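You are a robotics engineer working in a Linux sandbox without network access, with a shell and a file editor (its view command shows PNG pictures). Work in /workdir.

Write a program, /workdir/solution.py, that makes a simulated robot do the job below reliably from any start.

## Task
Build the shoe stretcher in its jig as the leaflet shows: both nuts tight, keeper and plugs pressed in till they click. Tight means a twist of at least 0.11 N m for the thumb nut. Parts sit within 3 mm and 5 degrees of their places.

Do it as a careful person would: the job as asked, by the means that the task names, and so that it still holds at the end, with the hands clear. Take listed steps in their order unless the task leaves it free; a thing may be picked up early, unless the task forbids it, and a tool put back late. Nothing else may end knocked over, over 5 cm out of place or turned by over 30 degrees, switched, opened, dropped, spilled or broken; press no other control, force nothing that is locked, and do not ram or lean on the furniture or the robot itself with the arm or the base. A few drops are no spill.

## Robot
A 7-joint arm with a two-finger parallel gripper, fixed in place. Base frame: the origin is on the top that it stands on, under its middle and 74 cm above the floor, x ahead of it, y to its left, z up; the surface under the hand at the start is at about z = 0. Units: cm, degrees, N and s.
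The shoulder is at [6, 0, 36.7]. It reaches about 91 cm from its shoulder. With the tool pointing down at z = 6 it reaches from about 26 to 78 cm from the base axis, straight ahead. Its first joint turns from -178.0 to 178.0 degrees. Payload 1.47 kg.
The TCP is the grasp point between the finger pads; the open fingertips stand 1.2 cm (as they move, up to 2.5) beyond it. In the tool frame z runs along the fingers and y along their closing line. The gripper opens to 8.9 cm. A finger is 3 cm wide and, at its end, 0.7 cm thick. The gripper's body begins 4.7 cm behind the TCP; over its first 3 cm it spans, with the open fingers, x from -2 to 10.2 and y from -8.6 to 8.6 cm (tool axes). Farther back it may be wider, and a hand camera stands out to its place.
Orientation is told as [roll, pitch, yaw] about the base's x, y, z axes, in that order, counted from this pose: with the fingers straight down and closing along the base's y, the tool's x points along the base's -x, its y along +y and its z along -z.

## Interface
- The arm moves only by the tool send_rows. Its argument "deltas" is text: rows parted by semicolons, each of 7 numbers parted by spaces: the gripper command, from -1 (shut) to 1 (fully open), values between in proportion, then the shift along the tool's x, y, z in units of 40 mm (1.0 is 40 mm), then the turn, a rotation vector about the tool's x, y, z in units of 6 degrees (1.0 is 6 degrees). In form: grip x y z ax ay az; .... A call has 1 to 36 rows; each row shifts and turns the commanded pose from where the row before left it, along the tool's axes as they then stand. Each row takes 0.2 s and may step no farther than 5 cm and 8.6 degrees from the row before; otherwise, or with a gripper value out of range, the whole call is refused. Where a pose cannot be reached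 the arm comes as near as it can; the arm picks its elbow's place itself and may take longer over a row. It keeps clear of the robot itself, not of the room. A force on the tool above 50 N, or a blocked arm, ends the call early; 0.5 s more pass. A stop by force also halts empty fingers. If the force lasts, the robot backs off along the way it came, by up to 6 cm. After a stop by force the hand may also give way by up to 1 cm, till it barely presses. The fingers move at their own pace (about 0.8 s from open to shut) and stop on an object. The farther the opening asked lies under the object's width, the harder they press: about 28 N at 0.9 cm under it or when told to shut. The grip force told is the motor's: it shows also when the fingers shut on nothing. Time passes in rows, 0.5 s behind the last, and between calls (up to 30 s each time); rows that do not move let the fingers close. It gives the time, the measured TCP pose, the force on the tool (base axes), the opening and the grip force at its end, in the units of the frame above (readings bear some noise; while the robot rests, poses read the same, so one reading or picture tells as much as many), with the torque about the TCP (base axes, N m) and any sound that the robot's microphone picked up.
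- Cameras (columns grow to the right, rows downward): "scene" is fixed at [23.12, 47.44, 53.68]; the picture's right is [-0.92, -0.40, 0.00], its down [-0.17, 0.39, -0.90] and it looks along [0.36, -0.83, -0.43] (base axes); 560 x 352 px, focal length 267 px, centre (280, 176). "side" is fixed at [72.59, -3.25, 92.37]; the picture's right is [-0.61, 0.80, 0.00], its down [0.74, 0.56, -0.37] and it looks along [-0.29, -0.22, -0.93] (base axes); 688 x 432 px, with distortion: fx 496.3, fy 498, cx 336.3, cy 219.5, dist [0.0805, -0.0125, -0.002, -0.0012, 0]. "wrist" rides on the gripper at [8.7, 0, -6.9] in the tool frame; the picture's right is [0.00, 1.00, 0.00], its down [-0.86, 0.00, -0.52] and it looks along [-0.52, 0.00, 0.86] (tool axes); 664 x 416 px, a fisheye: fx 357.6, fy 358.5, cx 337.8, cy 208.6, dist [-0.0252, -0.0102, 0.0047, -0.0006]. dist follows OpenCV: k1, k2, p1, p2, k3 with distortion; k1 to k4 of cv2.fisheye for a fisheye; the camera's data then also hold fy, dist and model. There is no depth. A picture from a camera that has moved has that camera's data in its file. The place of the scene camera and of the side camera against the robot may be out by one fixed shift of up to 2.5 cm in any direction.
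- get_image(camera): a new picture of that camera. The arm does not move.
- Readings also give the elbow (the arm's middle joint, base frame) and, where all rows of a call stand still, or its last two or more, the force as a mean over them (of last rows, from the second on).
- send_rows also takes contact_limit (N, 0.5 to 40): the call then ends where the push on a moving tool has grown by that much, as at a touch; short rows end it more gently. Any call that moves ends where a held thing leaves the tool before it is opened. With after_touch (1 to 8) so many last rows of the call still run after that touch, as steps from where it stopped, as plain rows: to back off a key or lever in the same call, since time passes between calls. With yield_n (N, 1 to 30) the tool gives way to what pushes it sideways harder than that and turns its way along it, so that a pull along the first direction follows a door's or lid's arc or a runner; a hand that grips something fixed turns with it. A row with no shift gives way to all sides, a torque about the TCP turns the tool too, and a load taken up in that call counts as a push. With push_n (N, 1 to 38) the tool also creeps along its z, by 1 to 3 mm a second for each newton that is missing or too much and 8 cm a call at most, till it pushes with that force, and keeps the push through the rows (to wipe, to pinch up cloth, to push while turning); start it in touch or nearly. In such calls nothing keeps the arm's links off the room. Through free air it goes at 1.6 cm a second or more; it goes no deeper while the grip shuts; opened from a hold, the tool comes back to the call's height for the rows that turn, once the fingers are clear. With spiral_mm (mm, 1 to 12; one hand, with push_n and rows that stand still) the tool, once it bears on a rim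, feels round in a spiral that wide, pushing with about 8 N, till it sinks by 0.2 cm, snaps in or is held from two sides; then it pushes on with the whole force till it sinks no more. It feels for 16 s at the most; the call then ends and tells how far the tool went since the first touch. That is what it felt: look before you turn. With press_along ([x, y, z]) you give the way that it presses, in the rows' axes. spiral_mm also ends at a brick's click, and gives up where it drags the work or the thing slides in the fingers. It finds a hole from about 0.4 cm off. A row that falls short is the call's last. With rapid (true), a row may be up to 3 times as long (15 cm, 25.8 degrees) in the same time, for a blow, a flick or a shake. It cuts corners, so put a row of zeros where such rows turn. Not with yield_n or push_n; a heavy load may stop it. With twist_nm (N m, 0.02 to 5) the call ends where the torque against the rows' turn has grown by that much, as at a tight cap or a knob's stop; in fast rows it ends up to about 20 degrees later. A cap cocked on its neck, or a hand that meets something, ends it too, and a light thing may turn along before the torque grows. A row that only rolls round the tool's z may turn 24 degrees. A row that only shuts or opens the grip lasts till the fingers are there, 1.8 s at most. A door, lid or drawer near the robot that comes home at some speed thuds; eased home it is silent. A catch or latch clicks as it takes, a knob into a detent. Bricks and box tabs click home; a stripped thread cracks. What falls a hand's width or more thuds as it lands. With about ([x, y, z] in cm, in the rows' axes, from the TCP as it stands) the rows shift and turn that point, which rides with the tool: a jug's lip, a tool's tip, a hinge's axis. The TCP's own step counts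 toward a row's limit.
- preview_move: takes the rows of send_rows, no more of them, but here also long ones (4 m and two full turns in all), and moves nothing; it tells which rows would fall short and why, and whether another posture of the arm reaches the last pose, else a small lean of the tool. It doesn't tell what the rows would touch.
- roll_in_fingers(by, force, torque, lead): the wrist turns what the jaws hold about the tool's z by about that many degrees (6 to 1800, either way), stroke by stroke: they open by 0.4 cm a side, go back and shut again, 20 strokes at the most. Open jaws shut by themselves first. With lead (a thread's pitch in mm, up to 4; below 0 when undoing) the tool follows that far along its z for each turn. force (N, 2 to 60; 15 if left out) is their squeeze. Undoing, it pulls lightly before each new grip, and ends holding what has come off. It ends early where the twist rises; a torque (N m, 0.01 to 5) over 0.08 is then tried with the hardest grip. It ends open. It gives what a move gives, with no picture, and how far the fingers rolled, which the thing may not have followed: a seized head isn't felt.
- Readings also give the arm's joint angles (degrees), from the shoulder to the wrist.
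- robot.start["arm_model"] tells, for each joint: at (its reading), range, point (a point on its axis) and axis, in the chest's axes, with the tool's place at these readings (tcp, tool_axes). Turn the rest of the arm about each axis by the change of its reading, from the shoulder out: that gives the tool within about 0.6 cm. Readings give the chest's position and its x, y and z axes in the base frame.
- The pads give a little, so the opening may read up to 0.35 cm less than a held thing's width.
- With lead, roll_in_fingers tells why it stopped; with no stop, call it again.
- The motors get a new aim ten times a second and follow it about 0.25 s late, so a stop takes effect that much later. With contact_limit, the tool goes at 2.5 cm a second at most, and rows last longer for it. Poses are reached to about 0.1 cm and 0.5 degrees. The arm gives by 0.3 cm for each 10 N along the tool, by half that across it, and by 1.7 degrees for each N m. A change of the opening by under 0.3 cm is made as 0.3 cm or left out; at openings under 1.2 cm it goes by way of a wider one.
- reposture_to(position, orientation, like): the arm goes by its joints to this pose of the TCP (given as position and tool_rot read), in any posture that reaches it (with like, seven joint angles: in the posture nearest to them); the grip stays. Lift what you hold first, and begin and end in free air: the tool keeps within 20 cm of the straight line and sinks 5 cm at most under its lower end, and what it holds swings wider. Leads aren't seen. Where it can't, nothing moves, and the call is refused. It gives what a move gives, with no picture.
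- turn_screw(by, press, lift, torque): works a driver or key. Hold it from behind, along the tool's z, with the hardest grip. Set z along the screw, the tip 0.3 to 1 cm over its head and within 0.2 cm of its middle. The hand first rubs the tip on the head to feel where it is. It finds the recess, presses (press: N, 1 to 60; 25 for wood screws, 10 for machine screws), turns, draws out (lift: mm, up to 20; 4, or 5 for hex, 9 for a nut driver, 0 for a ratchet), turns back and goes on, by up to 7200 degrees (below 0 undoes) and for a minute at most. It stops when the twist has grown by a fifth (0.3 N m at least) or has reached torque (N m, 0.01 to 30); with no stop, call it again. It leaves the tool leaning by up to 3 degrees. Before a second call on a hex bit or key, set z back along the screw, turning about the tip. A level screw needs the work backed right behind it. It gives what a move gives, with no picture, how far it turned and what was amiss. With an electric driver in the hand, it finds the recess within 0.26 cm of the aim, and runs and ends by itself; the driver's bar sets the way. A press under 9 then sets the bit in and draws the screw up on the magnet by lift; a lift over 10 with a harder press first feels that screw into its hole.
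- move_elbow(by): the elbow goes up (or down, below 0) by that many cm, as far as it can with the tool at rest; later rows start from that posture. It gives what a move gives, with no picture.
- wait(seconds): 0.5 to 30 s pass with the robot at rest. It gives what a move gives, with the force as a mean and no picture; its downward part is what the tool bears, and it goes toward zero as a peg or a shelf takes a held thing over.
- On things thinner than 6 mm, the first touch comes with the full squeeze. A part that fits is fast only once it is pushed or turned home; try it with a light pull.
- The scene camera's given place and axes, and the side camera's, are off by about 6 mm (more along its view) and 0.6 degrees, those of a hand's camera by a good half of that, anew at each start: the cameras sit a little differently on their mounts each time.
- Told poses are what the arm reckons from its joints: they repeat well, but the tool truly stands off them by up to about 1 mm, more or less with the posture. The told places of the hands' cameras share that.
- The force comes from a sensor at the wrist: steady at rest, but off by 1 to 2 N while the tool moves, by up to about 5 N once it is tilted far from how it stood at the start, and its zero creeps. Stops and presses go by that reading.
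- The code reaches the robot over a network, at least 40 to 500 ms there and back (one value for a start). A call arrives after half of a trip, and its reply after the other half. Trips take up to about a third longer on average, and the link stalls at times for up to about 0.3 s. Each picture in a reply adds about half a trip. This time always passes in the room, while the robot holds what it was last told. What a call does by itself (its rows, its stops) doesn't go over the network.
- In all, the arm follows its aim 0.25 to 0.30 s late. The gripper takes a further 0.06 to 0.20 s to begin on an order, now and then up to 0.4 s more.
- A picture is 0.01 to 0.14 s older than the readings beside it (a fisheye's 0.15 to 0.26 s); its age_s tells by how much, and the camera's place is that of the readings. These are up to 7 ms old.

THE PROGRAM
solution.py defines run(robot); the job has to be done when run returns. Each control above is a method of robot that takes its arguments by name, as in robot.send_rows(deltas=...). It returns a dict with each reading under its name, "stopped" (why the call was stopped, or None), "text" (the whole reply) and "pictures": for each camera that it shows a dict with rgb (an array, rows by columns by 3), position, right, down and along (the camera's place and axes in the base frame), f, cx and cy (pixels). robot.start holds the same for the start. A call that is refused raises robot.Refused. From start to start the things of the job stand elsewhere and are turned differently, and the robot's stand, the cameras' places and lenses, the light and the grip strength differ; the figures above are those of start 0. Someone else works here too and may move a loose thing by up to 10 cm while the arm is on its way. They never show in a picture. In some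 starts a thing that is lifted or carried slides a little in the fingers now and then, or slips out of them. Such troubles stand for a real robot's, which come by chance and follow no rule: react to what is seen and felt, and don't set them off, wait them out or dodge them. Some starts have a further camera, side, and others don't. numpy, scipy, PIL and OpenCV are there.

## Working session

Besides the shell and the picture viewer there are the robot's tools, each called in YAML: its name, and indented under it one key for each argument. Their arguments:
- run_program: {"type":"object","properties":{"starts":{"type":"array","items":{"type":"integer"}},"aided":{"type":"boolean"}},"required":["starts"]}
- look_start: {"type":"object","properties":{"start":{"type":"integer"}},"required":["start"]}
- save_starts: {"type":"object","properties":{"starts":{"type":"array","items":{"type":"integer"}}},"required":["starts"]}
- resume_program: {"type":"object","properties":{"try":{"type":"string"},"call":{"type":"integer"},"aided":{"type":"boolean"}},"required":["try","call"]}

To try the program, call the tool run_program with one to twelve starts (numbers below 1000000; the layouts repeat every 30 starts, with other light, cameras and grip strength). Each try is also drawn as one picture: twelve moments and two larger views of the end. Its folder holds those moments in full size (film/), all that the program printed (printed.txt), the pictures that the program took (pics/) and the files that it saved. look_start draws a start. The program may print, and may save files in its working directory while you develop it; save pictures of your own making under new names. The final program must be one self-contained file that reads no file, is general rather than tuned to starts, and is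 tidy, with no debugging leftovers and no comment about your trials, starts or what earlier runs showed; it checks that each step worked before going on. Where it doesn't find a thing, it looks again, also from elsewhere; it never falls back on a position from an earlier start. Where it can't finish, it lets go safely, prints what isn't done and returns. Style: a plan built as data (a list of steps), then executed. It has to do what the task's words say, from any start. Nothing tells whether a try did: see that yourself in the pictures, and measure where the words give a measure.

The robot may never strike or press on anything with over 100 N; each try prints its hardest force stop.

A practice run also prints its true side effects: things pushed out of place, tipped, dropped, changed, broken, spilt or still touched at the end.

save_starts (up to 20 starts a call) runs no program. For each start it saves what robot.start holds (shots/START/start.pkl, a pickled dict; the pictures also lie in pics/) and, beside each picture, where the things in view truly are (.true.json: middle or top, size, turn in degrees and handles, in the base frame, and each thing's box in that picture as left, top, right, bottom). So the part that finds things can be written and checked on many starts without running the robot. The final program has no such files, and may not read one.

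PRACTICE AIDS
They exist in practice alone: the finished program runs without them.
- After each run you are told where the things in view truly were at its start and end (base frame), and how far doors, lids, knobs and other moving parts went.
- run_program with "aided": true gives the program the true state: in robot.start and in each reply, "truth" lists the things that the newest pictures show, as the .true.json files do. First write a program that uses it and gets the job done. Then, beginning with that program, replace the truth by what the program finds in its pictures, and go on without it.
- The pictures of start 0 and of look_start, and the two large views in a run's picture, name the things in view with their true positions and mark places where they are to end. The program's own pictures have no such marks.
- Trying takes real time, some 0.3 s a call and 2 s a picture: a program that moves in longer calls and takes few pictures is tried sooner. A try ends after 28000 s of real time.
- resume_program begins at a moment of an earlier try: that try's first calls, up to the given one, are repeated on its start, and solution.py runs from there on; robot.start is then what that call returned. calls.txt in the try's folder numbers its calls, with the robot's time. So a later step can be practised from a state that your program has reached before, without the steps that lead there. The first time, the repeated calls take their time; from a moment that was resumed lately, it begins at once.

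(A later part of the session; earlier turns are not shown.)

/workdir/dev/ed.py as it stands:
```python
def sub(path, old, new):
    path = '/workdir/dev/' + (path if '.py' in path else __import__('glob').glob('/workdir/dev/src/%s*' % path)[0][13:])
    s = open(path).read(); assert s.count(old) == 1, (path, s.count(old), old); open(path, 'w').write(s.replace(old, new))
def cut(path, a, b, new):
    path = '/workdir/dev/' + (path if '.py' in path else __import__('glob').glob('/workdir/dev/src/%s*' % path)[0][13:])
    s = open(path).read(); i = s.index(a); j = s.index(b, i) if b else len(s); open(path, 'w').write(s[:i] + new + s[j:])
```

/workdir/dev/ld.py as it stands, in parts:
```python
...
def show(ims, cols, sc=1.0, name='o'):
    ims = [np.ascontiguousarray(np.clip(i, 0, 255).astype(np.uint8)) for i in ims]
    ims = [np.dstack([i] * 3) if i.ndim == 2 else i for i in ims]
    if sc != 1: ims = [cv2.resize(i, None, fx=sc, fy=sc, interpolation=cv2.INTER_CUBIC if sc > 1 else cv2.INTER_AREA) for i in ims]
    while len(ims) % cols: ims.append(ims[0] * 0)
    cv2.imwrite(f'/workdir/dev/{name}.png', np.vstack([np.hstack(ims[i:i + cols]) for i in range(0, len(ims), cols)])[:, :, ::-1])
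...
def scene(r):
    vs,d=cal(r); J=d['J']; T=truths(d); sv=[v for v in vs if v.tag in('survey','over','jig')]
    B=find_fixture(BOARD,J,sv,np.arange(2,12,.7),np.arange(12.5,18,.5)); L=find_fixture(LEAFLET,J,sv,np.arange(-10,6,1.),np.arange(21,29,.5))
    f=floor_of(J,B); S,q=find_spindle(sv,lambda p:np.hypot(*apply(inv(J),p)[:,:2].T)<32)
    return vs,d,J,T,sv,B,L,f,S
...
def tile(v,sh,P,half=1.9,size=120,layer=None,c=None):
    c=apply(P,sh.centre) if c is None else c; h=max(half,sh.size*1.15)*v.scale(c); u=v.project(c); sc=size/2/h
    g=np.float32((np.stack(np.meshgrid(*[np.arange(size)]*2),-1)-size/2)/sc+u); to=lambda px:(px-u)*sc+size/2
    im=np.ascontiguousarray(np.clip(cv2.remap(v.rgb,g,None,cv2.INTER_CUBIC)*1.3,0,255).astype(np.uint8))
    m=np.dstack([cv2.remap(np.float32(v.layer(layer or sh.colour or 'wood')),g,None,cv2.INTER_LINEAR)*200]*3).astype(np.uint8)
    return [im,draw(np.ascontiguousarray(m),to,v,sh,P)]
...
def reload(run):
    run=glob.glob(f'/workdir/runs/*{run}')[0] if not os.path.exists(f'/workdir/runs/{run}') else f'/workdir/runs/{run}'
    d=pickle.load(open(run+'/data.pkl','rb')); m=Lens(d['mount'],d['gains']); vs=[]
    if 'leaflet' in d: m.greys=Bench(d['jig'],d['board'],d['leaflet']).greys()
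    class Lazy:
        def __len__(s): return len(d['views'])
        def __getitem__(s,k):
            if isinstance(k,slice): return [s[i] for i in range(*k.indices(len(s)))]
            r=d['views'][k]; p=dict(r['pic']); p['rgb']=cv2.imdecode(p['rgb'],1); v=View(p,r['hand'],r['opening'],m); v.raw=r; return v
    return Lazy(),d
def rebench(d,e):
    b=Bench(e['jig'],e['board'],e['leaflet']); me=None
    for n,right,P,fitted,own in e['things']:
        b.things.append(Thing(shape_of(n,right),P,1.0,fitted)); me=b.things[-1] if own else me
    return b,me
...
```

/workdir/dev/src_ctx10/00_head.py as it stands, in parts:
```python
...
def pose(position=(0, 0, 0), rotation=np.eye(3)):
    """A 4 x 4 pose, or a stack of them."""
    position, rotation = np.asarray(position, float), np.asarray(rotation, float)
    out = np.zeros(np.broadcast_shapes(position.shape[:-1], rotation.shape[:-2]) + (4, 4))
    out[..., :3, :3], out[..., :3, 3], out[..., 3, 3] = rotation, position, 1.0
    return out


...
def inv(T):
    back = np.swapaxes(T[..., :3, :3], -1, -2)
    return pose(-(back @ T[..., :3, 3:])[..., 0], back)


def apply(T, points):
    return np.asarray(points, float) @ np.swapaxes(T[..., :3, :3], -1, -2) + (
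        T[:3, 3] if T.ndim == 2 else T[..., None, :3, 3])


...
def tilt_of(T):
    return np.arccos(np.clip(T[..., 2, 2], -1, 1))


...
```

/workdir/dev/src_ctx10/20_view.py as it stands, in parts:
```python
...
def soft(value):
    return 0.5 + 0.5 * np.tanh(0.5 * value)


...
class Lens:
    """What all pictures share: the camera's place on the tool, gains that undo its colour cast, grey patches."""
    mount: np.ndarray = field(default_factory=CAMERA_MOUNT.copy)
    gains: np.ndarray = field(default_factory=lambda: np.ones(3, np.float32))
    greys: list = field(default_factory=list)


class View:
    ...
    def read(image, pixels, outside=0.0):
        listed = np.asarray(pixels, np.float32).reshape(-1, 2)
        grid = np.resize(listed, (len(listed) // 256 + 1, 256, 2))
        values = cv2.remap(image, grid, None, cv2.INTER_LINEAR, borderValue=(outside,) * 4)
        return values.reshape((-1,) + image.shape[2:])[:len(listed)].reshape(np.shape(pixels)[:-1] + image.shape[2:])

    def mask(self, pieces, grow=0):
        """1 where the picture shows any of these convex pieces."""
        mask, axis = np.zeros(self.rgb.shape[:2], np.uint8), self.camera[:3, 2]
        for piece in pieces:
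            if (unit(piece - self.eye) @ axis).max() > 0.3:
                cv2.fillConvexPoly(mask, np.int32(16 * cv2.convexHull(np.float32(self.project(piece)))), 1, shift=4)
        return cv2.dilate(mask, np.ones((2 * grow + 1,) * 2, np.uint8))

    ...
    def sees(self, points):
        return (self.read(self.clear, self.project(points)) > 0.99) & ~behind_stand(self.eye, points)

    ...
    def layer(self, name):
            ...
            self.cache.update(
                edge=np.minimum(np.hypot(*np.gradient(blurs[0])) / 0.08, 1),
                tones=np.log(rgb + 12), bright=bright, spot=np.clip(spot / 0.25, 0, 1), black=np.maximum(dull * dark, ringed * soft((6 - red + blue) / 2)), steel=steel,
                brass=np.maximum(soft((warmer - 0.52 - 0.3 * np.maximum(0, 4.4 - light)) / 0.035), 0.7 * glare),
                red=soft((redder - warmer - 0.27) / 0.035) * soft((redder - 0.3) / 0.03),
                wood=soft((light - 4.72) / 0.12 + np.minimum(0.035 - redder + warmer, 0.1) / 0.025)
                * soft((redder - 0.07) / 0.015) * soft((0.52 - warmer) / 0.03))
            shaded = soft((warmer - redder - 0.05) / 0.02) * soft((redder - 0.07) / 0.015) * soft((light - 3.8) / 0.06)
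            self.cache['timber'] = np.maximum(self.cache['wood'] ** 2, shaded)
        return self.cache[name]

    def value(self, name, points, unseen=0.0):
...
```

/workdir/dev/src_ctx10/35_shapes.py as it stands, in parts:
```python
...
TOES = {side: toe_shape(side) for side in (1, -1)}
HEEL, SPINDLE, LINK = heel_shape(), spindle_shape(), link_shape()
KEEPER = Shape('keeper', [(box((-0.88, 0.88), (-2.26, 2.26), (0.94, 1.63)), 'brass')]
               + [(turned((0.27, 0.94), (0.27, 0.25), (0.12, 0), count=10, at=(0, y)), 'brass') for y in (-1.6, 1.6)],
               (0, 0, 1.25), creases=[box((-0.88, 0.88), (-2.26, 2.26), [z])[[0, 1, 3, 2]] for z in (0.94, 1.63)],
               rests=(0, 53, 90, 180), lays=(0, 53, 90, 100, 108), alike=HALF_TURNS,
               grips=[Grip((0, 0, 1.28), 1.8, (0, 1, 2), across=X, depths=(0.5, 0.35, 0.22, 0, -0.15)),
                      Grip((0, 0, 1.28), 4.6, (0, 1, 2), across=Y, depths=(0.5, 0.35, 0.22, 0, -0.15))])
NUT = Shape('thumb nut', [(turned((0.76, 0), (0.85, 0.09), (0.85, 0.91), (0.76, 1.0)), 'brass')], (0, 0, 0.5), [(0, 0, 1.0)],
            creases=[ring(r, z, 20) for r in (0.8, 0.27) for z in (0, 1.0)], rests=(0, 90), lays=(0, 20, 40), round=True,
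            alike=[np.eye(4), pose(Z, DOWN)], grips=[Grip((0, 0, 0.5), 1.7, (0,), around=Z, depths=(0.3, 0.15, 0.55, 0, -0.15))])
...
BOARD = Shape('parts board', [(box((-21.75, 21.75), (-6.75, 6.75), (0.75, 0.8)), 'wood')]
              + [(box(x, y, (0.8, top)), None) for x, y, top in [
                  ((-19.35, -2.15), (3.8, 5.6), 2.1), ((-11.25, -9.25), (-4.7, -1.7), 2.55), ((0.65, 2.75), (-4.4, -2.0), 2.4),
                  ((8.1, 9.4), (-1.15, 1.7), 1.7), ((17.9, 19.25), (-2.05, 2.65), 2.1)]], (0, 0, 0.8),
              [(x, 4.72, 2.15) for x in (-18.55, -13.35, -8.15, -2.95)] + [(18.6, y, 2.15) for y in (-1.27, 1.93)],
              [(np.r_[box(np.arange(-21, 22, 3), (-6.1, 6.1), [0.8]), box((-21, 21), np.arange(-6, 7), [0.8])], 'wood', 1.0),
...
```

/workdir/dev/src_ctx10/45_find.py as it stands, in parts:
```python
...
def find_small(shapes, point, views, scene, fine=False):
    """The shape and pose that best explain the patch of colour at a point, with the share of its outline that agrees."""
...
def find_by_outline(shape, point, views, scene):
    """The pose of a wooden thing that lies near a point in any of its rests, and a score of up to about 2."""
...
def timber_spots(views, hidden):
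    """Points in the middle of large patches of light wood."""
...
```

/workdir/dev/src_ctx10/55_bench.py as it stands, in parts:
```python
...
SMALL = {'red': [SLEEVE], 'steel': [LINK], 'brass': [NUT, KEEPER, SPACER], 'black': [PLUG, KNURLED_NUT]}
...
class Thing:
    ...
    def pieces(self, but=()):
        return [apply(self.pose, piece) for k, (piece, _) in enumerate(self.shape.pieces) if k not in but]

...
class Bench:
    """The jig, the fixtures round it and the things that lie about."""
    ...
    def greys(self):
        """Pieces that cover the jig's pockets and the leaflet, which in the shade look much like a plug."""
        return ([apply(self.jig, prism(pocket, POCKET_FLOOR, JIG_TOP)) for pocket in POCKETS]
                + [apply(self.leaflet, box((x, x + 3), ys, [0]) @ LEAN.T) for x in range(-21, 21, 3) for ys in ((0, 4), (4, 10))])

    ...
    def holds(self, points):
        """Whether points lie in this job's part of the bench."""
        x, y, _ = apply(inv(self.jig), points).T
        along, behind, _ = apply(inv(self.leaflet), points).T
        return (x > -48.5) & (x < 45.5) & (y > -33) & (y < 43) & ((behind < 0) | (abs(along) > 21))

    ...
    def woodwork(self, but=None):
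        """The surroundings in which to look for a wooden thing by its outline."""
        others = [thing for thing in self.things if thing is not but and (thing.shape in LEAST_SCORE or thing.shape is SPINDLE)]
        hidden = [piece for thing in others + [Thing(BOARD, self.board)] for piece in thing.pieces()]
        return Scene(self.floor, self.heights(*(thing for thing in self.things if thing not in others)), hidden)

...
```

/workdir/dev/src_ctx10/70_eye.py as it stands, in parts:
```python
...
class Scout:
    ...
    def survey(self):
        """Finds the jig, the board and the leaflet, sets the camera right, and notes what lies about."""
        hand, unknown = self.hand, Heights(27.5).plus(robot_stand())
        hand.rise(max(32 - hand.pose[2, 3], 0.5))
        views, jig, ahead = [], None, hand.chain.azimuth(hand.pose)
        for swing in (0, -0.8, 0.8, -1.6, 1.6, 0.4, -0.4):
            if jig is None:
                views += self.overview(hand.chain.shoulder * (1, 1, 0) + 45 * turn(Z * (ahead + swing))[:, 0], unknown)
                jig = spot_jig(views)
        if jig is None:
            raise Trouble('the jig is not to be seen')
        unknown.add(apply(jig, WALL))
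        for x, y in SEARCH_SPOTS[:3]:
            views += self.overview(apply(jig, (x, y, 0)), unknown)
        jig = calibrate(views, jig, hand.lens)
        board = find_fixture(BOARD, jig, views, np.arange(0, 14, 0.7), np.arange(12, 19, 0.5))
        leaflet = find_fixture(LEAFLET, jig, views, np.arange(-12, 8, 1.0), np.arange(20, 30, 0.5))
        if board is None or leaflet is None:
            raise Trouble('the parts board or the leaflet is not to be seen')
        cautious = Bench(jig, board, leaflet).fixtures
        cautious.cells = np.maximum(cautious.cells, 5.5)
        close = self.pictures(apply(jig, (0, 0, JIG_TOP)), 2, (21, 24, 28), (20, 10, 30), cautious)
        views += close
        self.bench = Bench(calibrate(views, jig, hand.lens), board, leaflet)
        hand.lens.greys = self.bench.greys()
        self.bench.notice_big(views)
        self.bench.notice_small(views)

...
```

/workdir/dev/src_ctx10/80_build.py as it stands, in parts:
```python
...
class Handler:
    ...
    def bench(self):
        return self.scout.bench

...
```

```bash
cd /workdir/dev; export OMP_NUM_THREADS=1; cat fallen.py | head -20; (timeout 500 python t_f.py > /tmp/f_before.txt 2>&1 &) ; sleep 3; python - <<'E'
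from ed import *
sub('20','''    """What all pictures share: the camera's place on the tool, gains that undo its colour cast, grey patches."""''','''    """What all pictures share: the camera's place on the tool, gains that undo its colour cast, grey patches, the board."""''')
sub('20','''    greys: list = field(default_factory=list)
''','''    greys: list = field(default_factory=list)
    board: list = field(default_factory=list)
''')
sub('20','''            self.cache['timber'] = np.maximum(self.cache['wood'] ** 2, shaded)
        return self.cache[name]
''','''            self.cache['timber'] = self.off_board(np.maximum(self.cache['wood'] ** 2, shaded), redder + 0.15 * warmer, scale)
        return self.cache[name]

    def off_board(self, wood, tint, scale):
        """A layer of wood without the parts board, which is a little paler than the wooden parts."""
        on_board = self.mask(self.lens.board, 3) > 0
        usual = tint[on_board & (wood > 0.5)]
        deeper = soft((cv2.GaussianBlur(tint, (0, 0), 0.9) - np.percentile(usual, 30) - 0.04) / 0.007) if len(usual) > 500 else 0 * wood
        grain = cv2.getStructuringElement(cv2.MORPH_ELLIPSE, (int(0.9 * scale) | 1,) * 2)
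        return np.where(on_board, wood * cv2.morphologyEx(np.float32(deeper), cv2.MORPH_CLOSE, grain), wood)
''')
sub('55','''        hidden = [piece for thing in others + [Thing(BOARD, self.board)] for piece in thing.pieces()]
''','''        hidden = [piece for thing in others for piece in thing.pieces()] + Thing(BOARD, self.board).pieces(but=[0])
''')
sub('70','''        hand.lens.greys = self.bench.greys()
''','''        hand.lens.greys, hand.lens.board = self.bench.greys(), Thing(BOARD, board).pieces()[:1]
''')
sub('ld.py',"m.greys=Bench(d['jig'],d['board'],d['leaflet']).greys()","m.greys=Bench(d['jig'],d['board'],d['leaflet']).greys(); m.board=Thing(BOARD,d['board']).pieces()[:1]")
E
cat > t_x.py <<'E'
exec(open('/workdir/dev/ld.py').read())
ims=[]
for run,sets in (('030_start59',((29,30),(31,),(32,),(33,34))),('028_start34',((50,),(52,53),(54,55,56)))):
    vs,d=reload(run)
    c=np.array([t for r in d['views'] for t in r['truth'] if t['name']=='heel block' and t['tilt']>20][0]['centre'])
    for ks in sets:
        e=[e for e in d['events'] if e['name']=='inspect' and e['view']<=ks[0]][-1]; b,me=rebench(d,e); b.things=[t for t in b.things if t.shape is not HEEL]; sc=b.woodwork()
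        views=[vs[k] for k in ks]; P=timber_spots(views,sc.hidden); P=P[b.holds(P)]; R=[]
        for q in P:
            T,s=find_by_outline(HEEL,q,[v for v in views if v.sees(q)],sc)
            if s>0.3: R.append((s,np.linalg.norm(apply(T,(0,0,2.27))-c),T))
        R.sort(key=lambda r:-r[0]); print(run,ks,len(P),['%.2f d%.1f t%.0f'%(s,e,np.degrees(tilt_of(T))) for s,e,T in R])
        for v in views: ims+=tile(v,HEEL,R[0][2] if R else pose(c+Z*50),half=7,size=200,c=c,layer='timber')
show(ims,6)
E
python t_x.py
```

```text
exec(open('/workdir/dev/ld.py').read())
def cases():
    out=[]
    for f in sorted(glob.glob('/workdir/runs/027_*')):
        run=f.split('/')[-1]; vs,d=reload(run)
        for c in d['cases']:
            if c['truth']['tilt']>20 and c['truth']['centre'][2]>0 and c['end']-c['mid']==2: out.append((run,vs,d,c))
    return out
def bench_of(c):
    c=dict(c); c['things']=[t for t in c['things'] if t[0]!='lump']; return rebench(None,c)[0]
030_start59 (29, 30) 1 ['1.85 d0.1 t18']
030_start59 (31,) 2 ['1.68 d0.4 t90']
030_start59 (32,) 1 ['1.39 d1.3 t89']
030_start59 (33, 34) 2 ['1.71 d0.1 t159', '1.67 d0.1 t159']
028_start34 (50,) 8 ['1.98 d0.3 t79', '1.10 d33.2 t6', '1.01 d46.5 t87', '1.00 d22.2 t7', '0.97 d22.0 t4', '0.73 d10.5 t83', '0.56 d53.5 t78']
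028_start34 (52, 53) 3 ['2.13 d0.1 t105', '0.38 d31.0 t8']
028_start34 (54, 55, 56) 3 ['1.98 d0.1 t105']
```

View /workdir/dev/o.png

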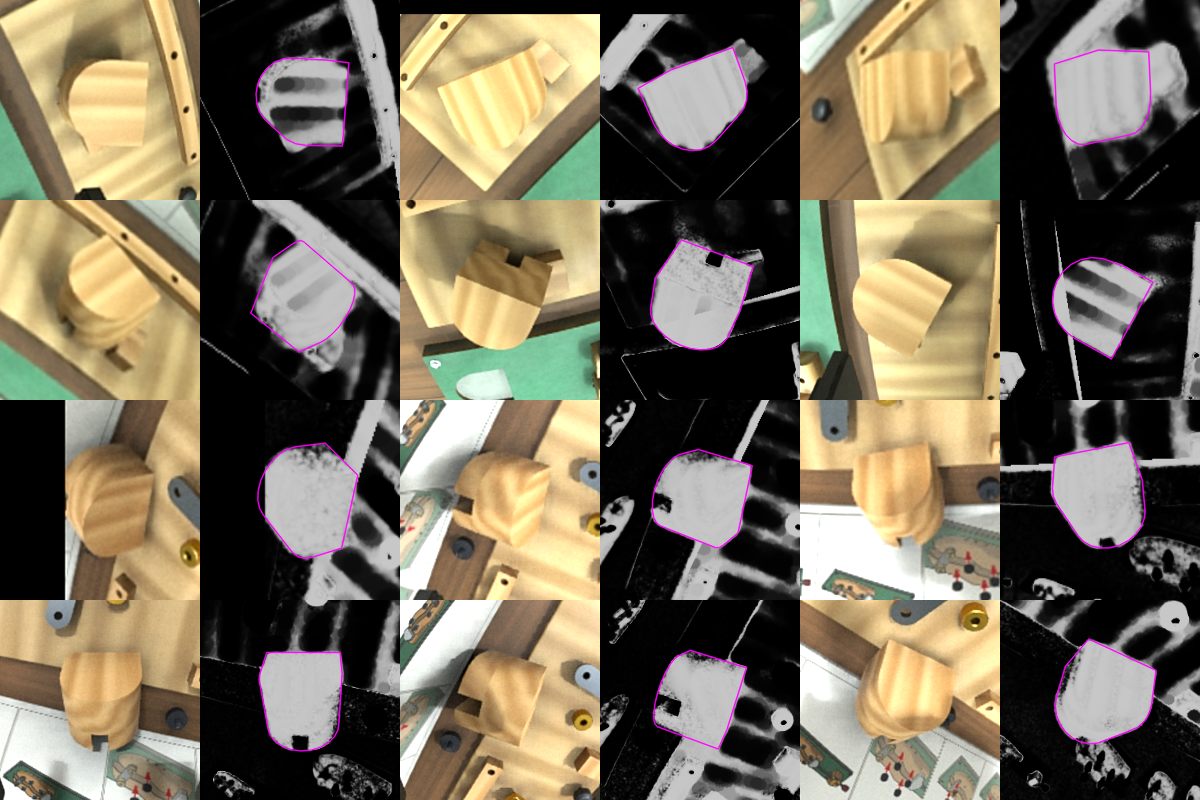

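```bash
cd /workdir/dev; export OMP_NUM_THREADS=1; cat > t_ghost.py <<'E'
exec(open('/workdir/dev/ld.py').read())
from multiprocessing import Pool
def one(run):
    vs,d=reload(run); out=[]; E=[e for e in d['events'] if e['name']=='inspect']
    sets=[(E[0],list(range(E[0]['view'])))]+[(E[0],[k]) for k in (1,2,3)]
    for e in E:
        b,me=rebench(d,e)
        if me and me.shape in (KEEPER,LINK,NUT) and len(sets)<7: sets.append((e,[e['view'],e['view']+1]))
    for e,ks in sets:
        b,me=rebench(d,e); sc=b.woodwork(); views=[vs[k] for k in ks]; P=timber_spots(views,sc.hidden); P=P[b.holds(P)]
        L=apply(inv(b.board),P); P=P[(abs(L[:,0])<24)&(abs(L[:,1])<9)]; best=[0,0]
        wood=[np.array(t['centre']) for v in views for t in v.raw['truth'] if t['name'] in('heel block','toe half')]
        for q in P:
            for j,sh in enumerate((HEEL,TOES[1])):
                T,s=find_by_outline(sh,q,[v for v in views if v.sees(q)],sc)
                if s and all(np.linalg.norm(apply(T,sh.centre)-w)>5 for w in wood): best[j]=max(best[j],s)
        out.append('%d:%.2f/%.2f'%(len(P),*best) if len(P) else '-')
    return run+' '+' '.join(out)
runs=sorted(os.path.basename(os.path.dirname(p)) for g in sys.argv[1:] for p in glob.glob(f'/workdir/runs/{g}*/data.pkl'))
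for o in Pool(2).imap(one,runs,1): print(o,flush=True)
E
timeout 560 python t_ghost.py 029 030
```

```text
029_start21 1:0.00/0.00 - - - - 4:0.37/0.16 -
029_start26 2:0.00/0.00 - - 1:0.00/0.00 - 4:0.00/0.00 -
029_start44 1:0.00/0.00 - - - - - -
029_start45 2:0.00/0.00 - 1:0.00/0.00 1:0.00/0.00 1:0.00/0.00 2:0.00/0.35 1:0.00/0.00
029_start46 1:0.00/0.00 1:0.00/0.00 - 1:0.00/0.00 - 2:0.00/0.00 -
029_start47 2:0.00/0.00 - - 1:0.00/0.00 - 5:1.12/0.64 1:0.37/0.56
029_start48 1:0.00/0.00 - - - - 3:0.00/0.00 -
029_start49 2:0.00/0.00 - - - - 2:0.00/0.00 -
029_start50 2:0.00/0.00 - - - - 2:0.00/0.00 1:0.15/0.27
029_start52 2:0.00/0.00 - 1:0.00/0.00 - - - -
030_start45 2:0.00/0.00 - 1:0.00/0.00 1:0.00/0.00 - 2:0.00/0.39 -
030_start50 2:0.00/0.00 - - - - 2:0.00/0.00 1:0.41/0.34
030_start51 1:0.00/0.00 - - - - 4:0.99/0.64 -
030_start53 1:0.00/0.01 - 1:0.00/0.00 1:0.00/0.00 2:0.00/0.00 2:0.00/0.00 -
030_start54 2:0.00/0.00 1:0.00/0.00 - - 2:0.00/0.00 4:0.12/0.62 -
030_start55 5:0.00/0.00 - - 1:0.00/0.00 1:0.00/0.00 - -
030_start56 2:0.78/0.54 - - 1:0.25/0.56 - - 3:0.00/0.36
030_start57 1:0.00/0.00 - - - - - -
030_start58 2:0.00/0.00 - 1:0.00/0.00 1:0.00/0.00 1:0.00/0.00 3:0.00/0.00 -
030_start59 1:0.00/0.00 - - 1:0.00/0.00 - -
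```

```bash
cd /workdir/dev; export OMP_NUM_THREADS=1; (timeout 500 python t_f.py > /tmp/f_after.txt 2>&1 &); timeout 500 python t_insp.py '029*' '030*'; sleep 5; diff /tmp/f_before.txt /tmp/f_after.txt | cut -c1-170; wc -l /tmp/f_*.txt
```

```text
029_start45 75 bad plug t50 true bunion plug t147 d[ 0.1  -0.19 -0.15]
029_start45 80 bad plug t63 true bunion plug t153 d[-0.02 -0.15 -0.09]
029_start52 50 false keeper [ -6.3 -11.6   0.4]
030_start45 75 bad plug t50 true bunion plug t147 d[ 0.07 -0.16 -0.16]
030_start50 89 bad plug t93 true bunion plug t93 d[-0.31  0.18 -0.04]
030_start53 115 bad plug t114 true bunion plug t180 d[-0.22  0.02 -0.01]
030_start53 153 bad plug t0 true bunion plug t158 d[-0.11  0.15 -0.47]
030_start53 160 false plug [ 8.5 -0.3  3.8]
030_start53 173 bad plug t179 true bunion plug t158 d[-0.11  0.15 -0.13]
030_start53 189 false plug [ 8.4 -0.2  3.9]
030_start53 191 bad plug t83 true bunion plug t158 d[-0.14  0.19 -0.63]
030_start53 195 bad plug t93 true bunion plug t158 d[-0.18  0.17 -0.39]
030_start53 199 bad plug t120 true bunion plug t158 d[-0.14  0.1   0.01]
030_start55 55 missed thumb nut t0
030_start56 38 bad keeper t179 true brass keeper t0 d[ 0.04 -0.09  0.7 ]
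030_start56 103 bad plug t31 true bunion plug t93 d[-0.16  0.23 -0.07]
030_start56 141 bad plug t54 true bunion plug t93 d[-0.15 -0.2  -0.2 ]
030_start56 146 bad plug t50 true bunion plug t93 d[ 0.02 -0.32 -0.23]
030_start58 89 missed bunion plug t5
Counter({'ok': 212, 'none': 76, 'bad': 14, 'false': 3, 'missed': 2}) mean dp 0.097 dt 0.2
3c3
< 2 toe  53 1 pts 1.04 d0.5 t69 | 2 pts 0.66 d1.4 t82 | 1 pts 0.77 d0.9 t93
---
> 2 toe  53 2 pts 1.00 d0.5 t72 | 2 pts  | 1 pts 1.46 d0.4 t54
6c6
< 5 toe  96 10 pts 1.72 d0.2 t99 BAD1.15 d32 | 2 pts 1.51 d1.2 t91 | 4 pts 1.51 d0.2 t99 BAD0.64 d19
---
> 5 toe  96 11 pts 1.72 d0.2 t99 BAD0.94 d32 | 2 pts 1.51 d1.2 t91 | 4 pts 1.51 d0.2 t99 BAD0.64 d19
8,9c8,9
< 7 toe  90 1 pts 1.23 d0.2 t91 | 1 pts 0.67 d0.9 t174 | 1 pts 1.12 d0.2 t91
< 8 toe  90 2 pts 1.64 d0.2 t88 | 1 pts 1.85 d0.1 t100 | 4 pts 1.56 d0.2 t97
---
> 7 toe  90 3 pts 1.30 d0.2 t91 | 2 pts  | 2 pts 1.06 d0.2 t90
> 8 toe  90 3 pts 1.64 d0.2 t88 | 1 pts 1.85 d0.1 t100 | 4 pts 1.56 d0.2 t97
11c11
< 10 heel 90 1 pts 1.87 d0.2 t90 sl3.5/0.0 HOLES4.4 | 1 pts 1.60 d0.3 t88 sl3.3/0.0 HOLES4.6 | 1 pts 1.85 d0.2 t89 sl8.0/0.0
---
> 10 heel 90 1 pts 2.04 d0.2 t90 sl3.4/0.0 HOLES4.4 | 1 pts 1.98 d0.3 t89 sl3.3/0.0 HOLES4.6 | 1 pts 2.02 d0.2 t89 sl8.0/0.0
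13c13
< 12 toe  56 4 pts  BAD1.20 d25 | 2 pts  BAD1.77 d25 | 5 pts 0.80 d0.9 t77 BAD0.94 d25
---
> 12 toe  56 5 pts  BAD1.20 d25 | 2 pts  BAD1.77 d25 | 6 pts 1.06 d0.8 t81 BAD0.94 d25
15c15
< 14 toe  83 3 pts 0.65 d0.8 t85 | 2 pts  | 2 pts 
---
> 14 toe  83 4 pts 1.19 d0.3 t85 | 2 pts  | 3 pts 1.02 d0.2 t85
20c20
< 19 heel 90 1 pts 2.11 d0.1 t90 sl2.6/0.4 | 2 pts 1.93 d0.2 t91 sl0.0/0.0 | 2 pts 2.01 d0.2 t91 sl5.3/0.2
---
> 19 heel 90 2 pts 2.11 d0.1 t90 sl2.6/0.4 | 2 pts 1.93 d0.2 t91 sl0.0/0.0 | 2 pts 2.01 d0.2 t91 sl5.3/0.2
22c22
< 21 toe  90 5 pts 1.74 d0.3 t93 BAD1.38 d22 | 5 pts 1.76 d0.3 t89 BAD1.67 d22 | 1 pts 1.54 d0.2 t96
---
> 21 toe  90 5 pts 1.74 d0.3 t93 BAD1.42 d22 | 5 pts 1.76 d0.3 t89 BAD1.66 d22 | 1 pts 1.54 d0.2 t96
  22 /tmp/f_after.txt
  22 /tmp/f_before.txt
  44 total
```

```bash
cd /workdir/dev; export OMP_NUM_THREADS=1; cat > t_x.py <<'E'
exec(open('/workdir/dev/ld.py').read())
for run,k,sets in (('030_start56',103,[(103,104),(103,104,105)]),('030_start56',141,[(141,142,143)]),('030_start56',146,[(146,147,148),(144,146,147),(144,145,146,147)]),('030_start56',38,[(38,39),(38,39,40)]),('030_start53',115,[(115,116),(115,116,117),(102,103,115,116)]),('030_start45',75,[(75,76),(75,76,77)])):
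    vs,d=reload(run); e=[e for e in d['events'] if e['name']=='inspect' and e['view']==k][0]; b,me=rebench(d,e); c=me.shape.colour
    for ks in sets:
        sh,T,s=find_small(SMALL[c],me.middle,[vs[j] for j in ks],b.scene(c),True); print(run,ks,sh.name,'t%.0f %.2f'%(np.degrees(tilt_of(T)),s))
E
python t_x.py; grep -h "< inspect True <plug" ../runs/02[4-9]*/log.txt ../runs/03*/log.txt | sed -E 's/.* t([0-9.]+) s([0-9.]+)>.*tilt ([0-9]+)/\1 \2 \3/' | awk '{d=$1-$3; if(d<0)d=-d; b=int($2*20)/20; n[b]++; if(d>14)bad[b]++} END{for(k in n) print k,n[k],bad[k]+0}' | sort -n
```

```text
030_start56 (103, 104) plug t31 0.61
030_start56 (103, 104, 105) plug t93 0.76
030_start56 (141, 142, 143) plug t93 0.86
030_start56 (146, 147, 148) plug t93 0.82
030_start56 (144, 146, 147) plug t93 0.90
030_start56 (144, 145, 146, 147) plug t93 0.88
030_start56 (38, 39) keeper t180 0.69
030_start56 (38, 39, 40) keeper t180 0.69
030_start53 (115, 116) plug t115 0.65
030_start53 (115, 116, 117) plug t0 0.35
030_start53 (102, 103, 115, 116) plug t143 0.52
030_start45 (75, 76) plug t51 0.49
030_start45 (75, 76, 77) plug t51 0.54
0.4 2 2
0.45 8 6
0.5 5 3
0.55 5 3
0.6 9 2
0.65 14 2
0.7 17 1
0.75 29 1
0.8 42 0
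0.85 56 0
0.9 50 0
0.95 40 0
```

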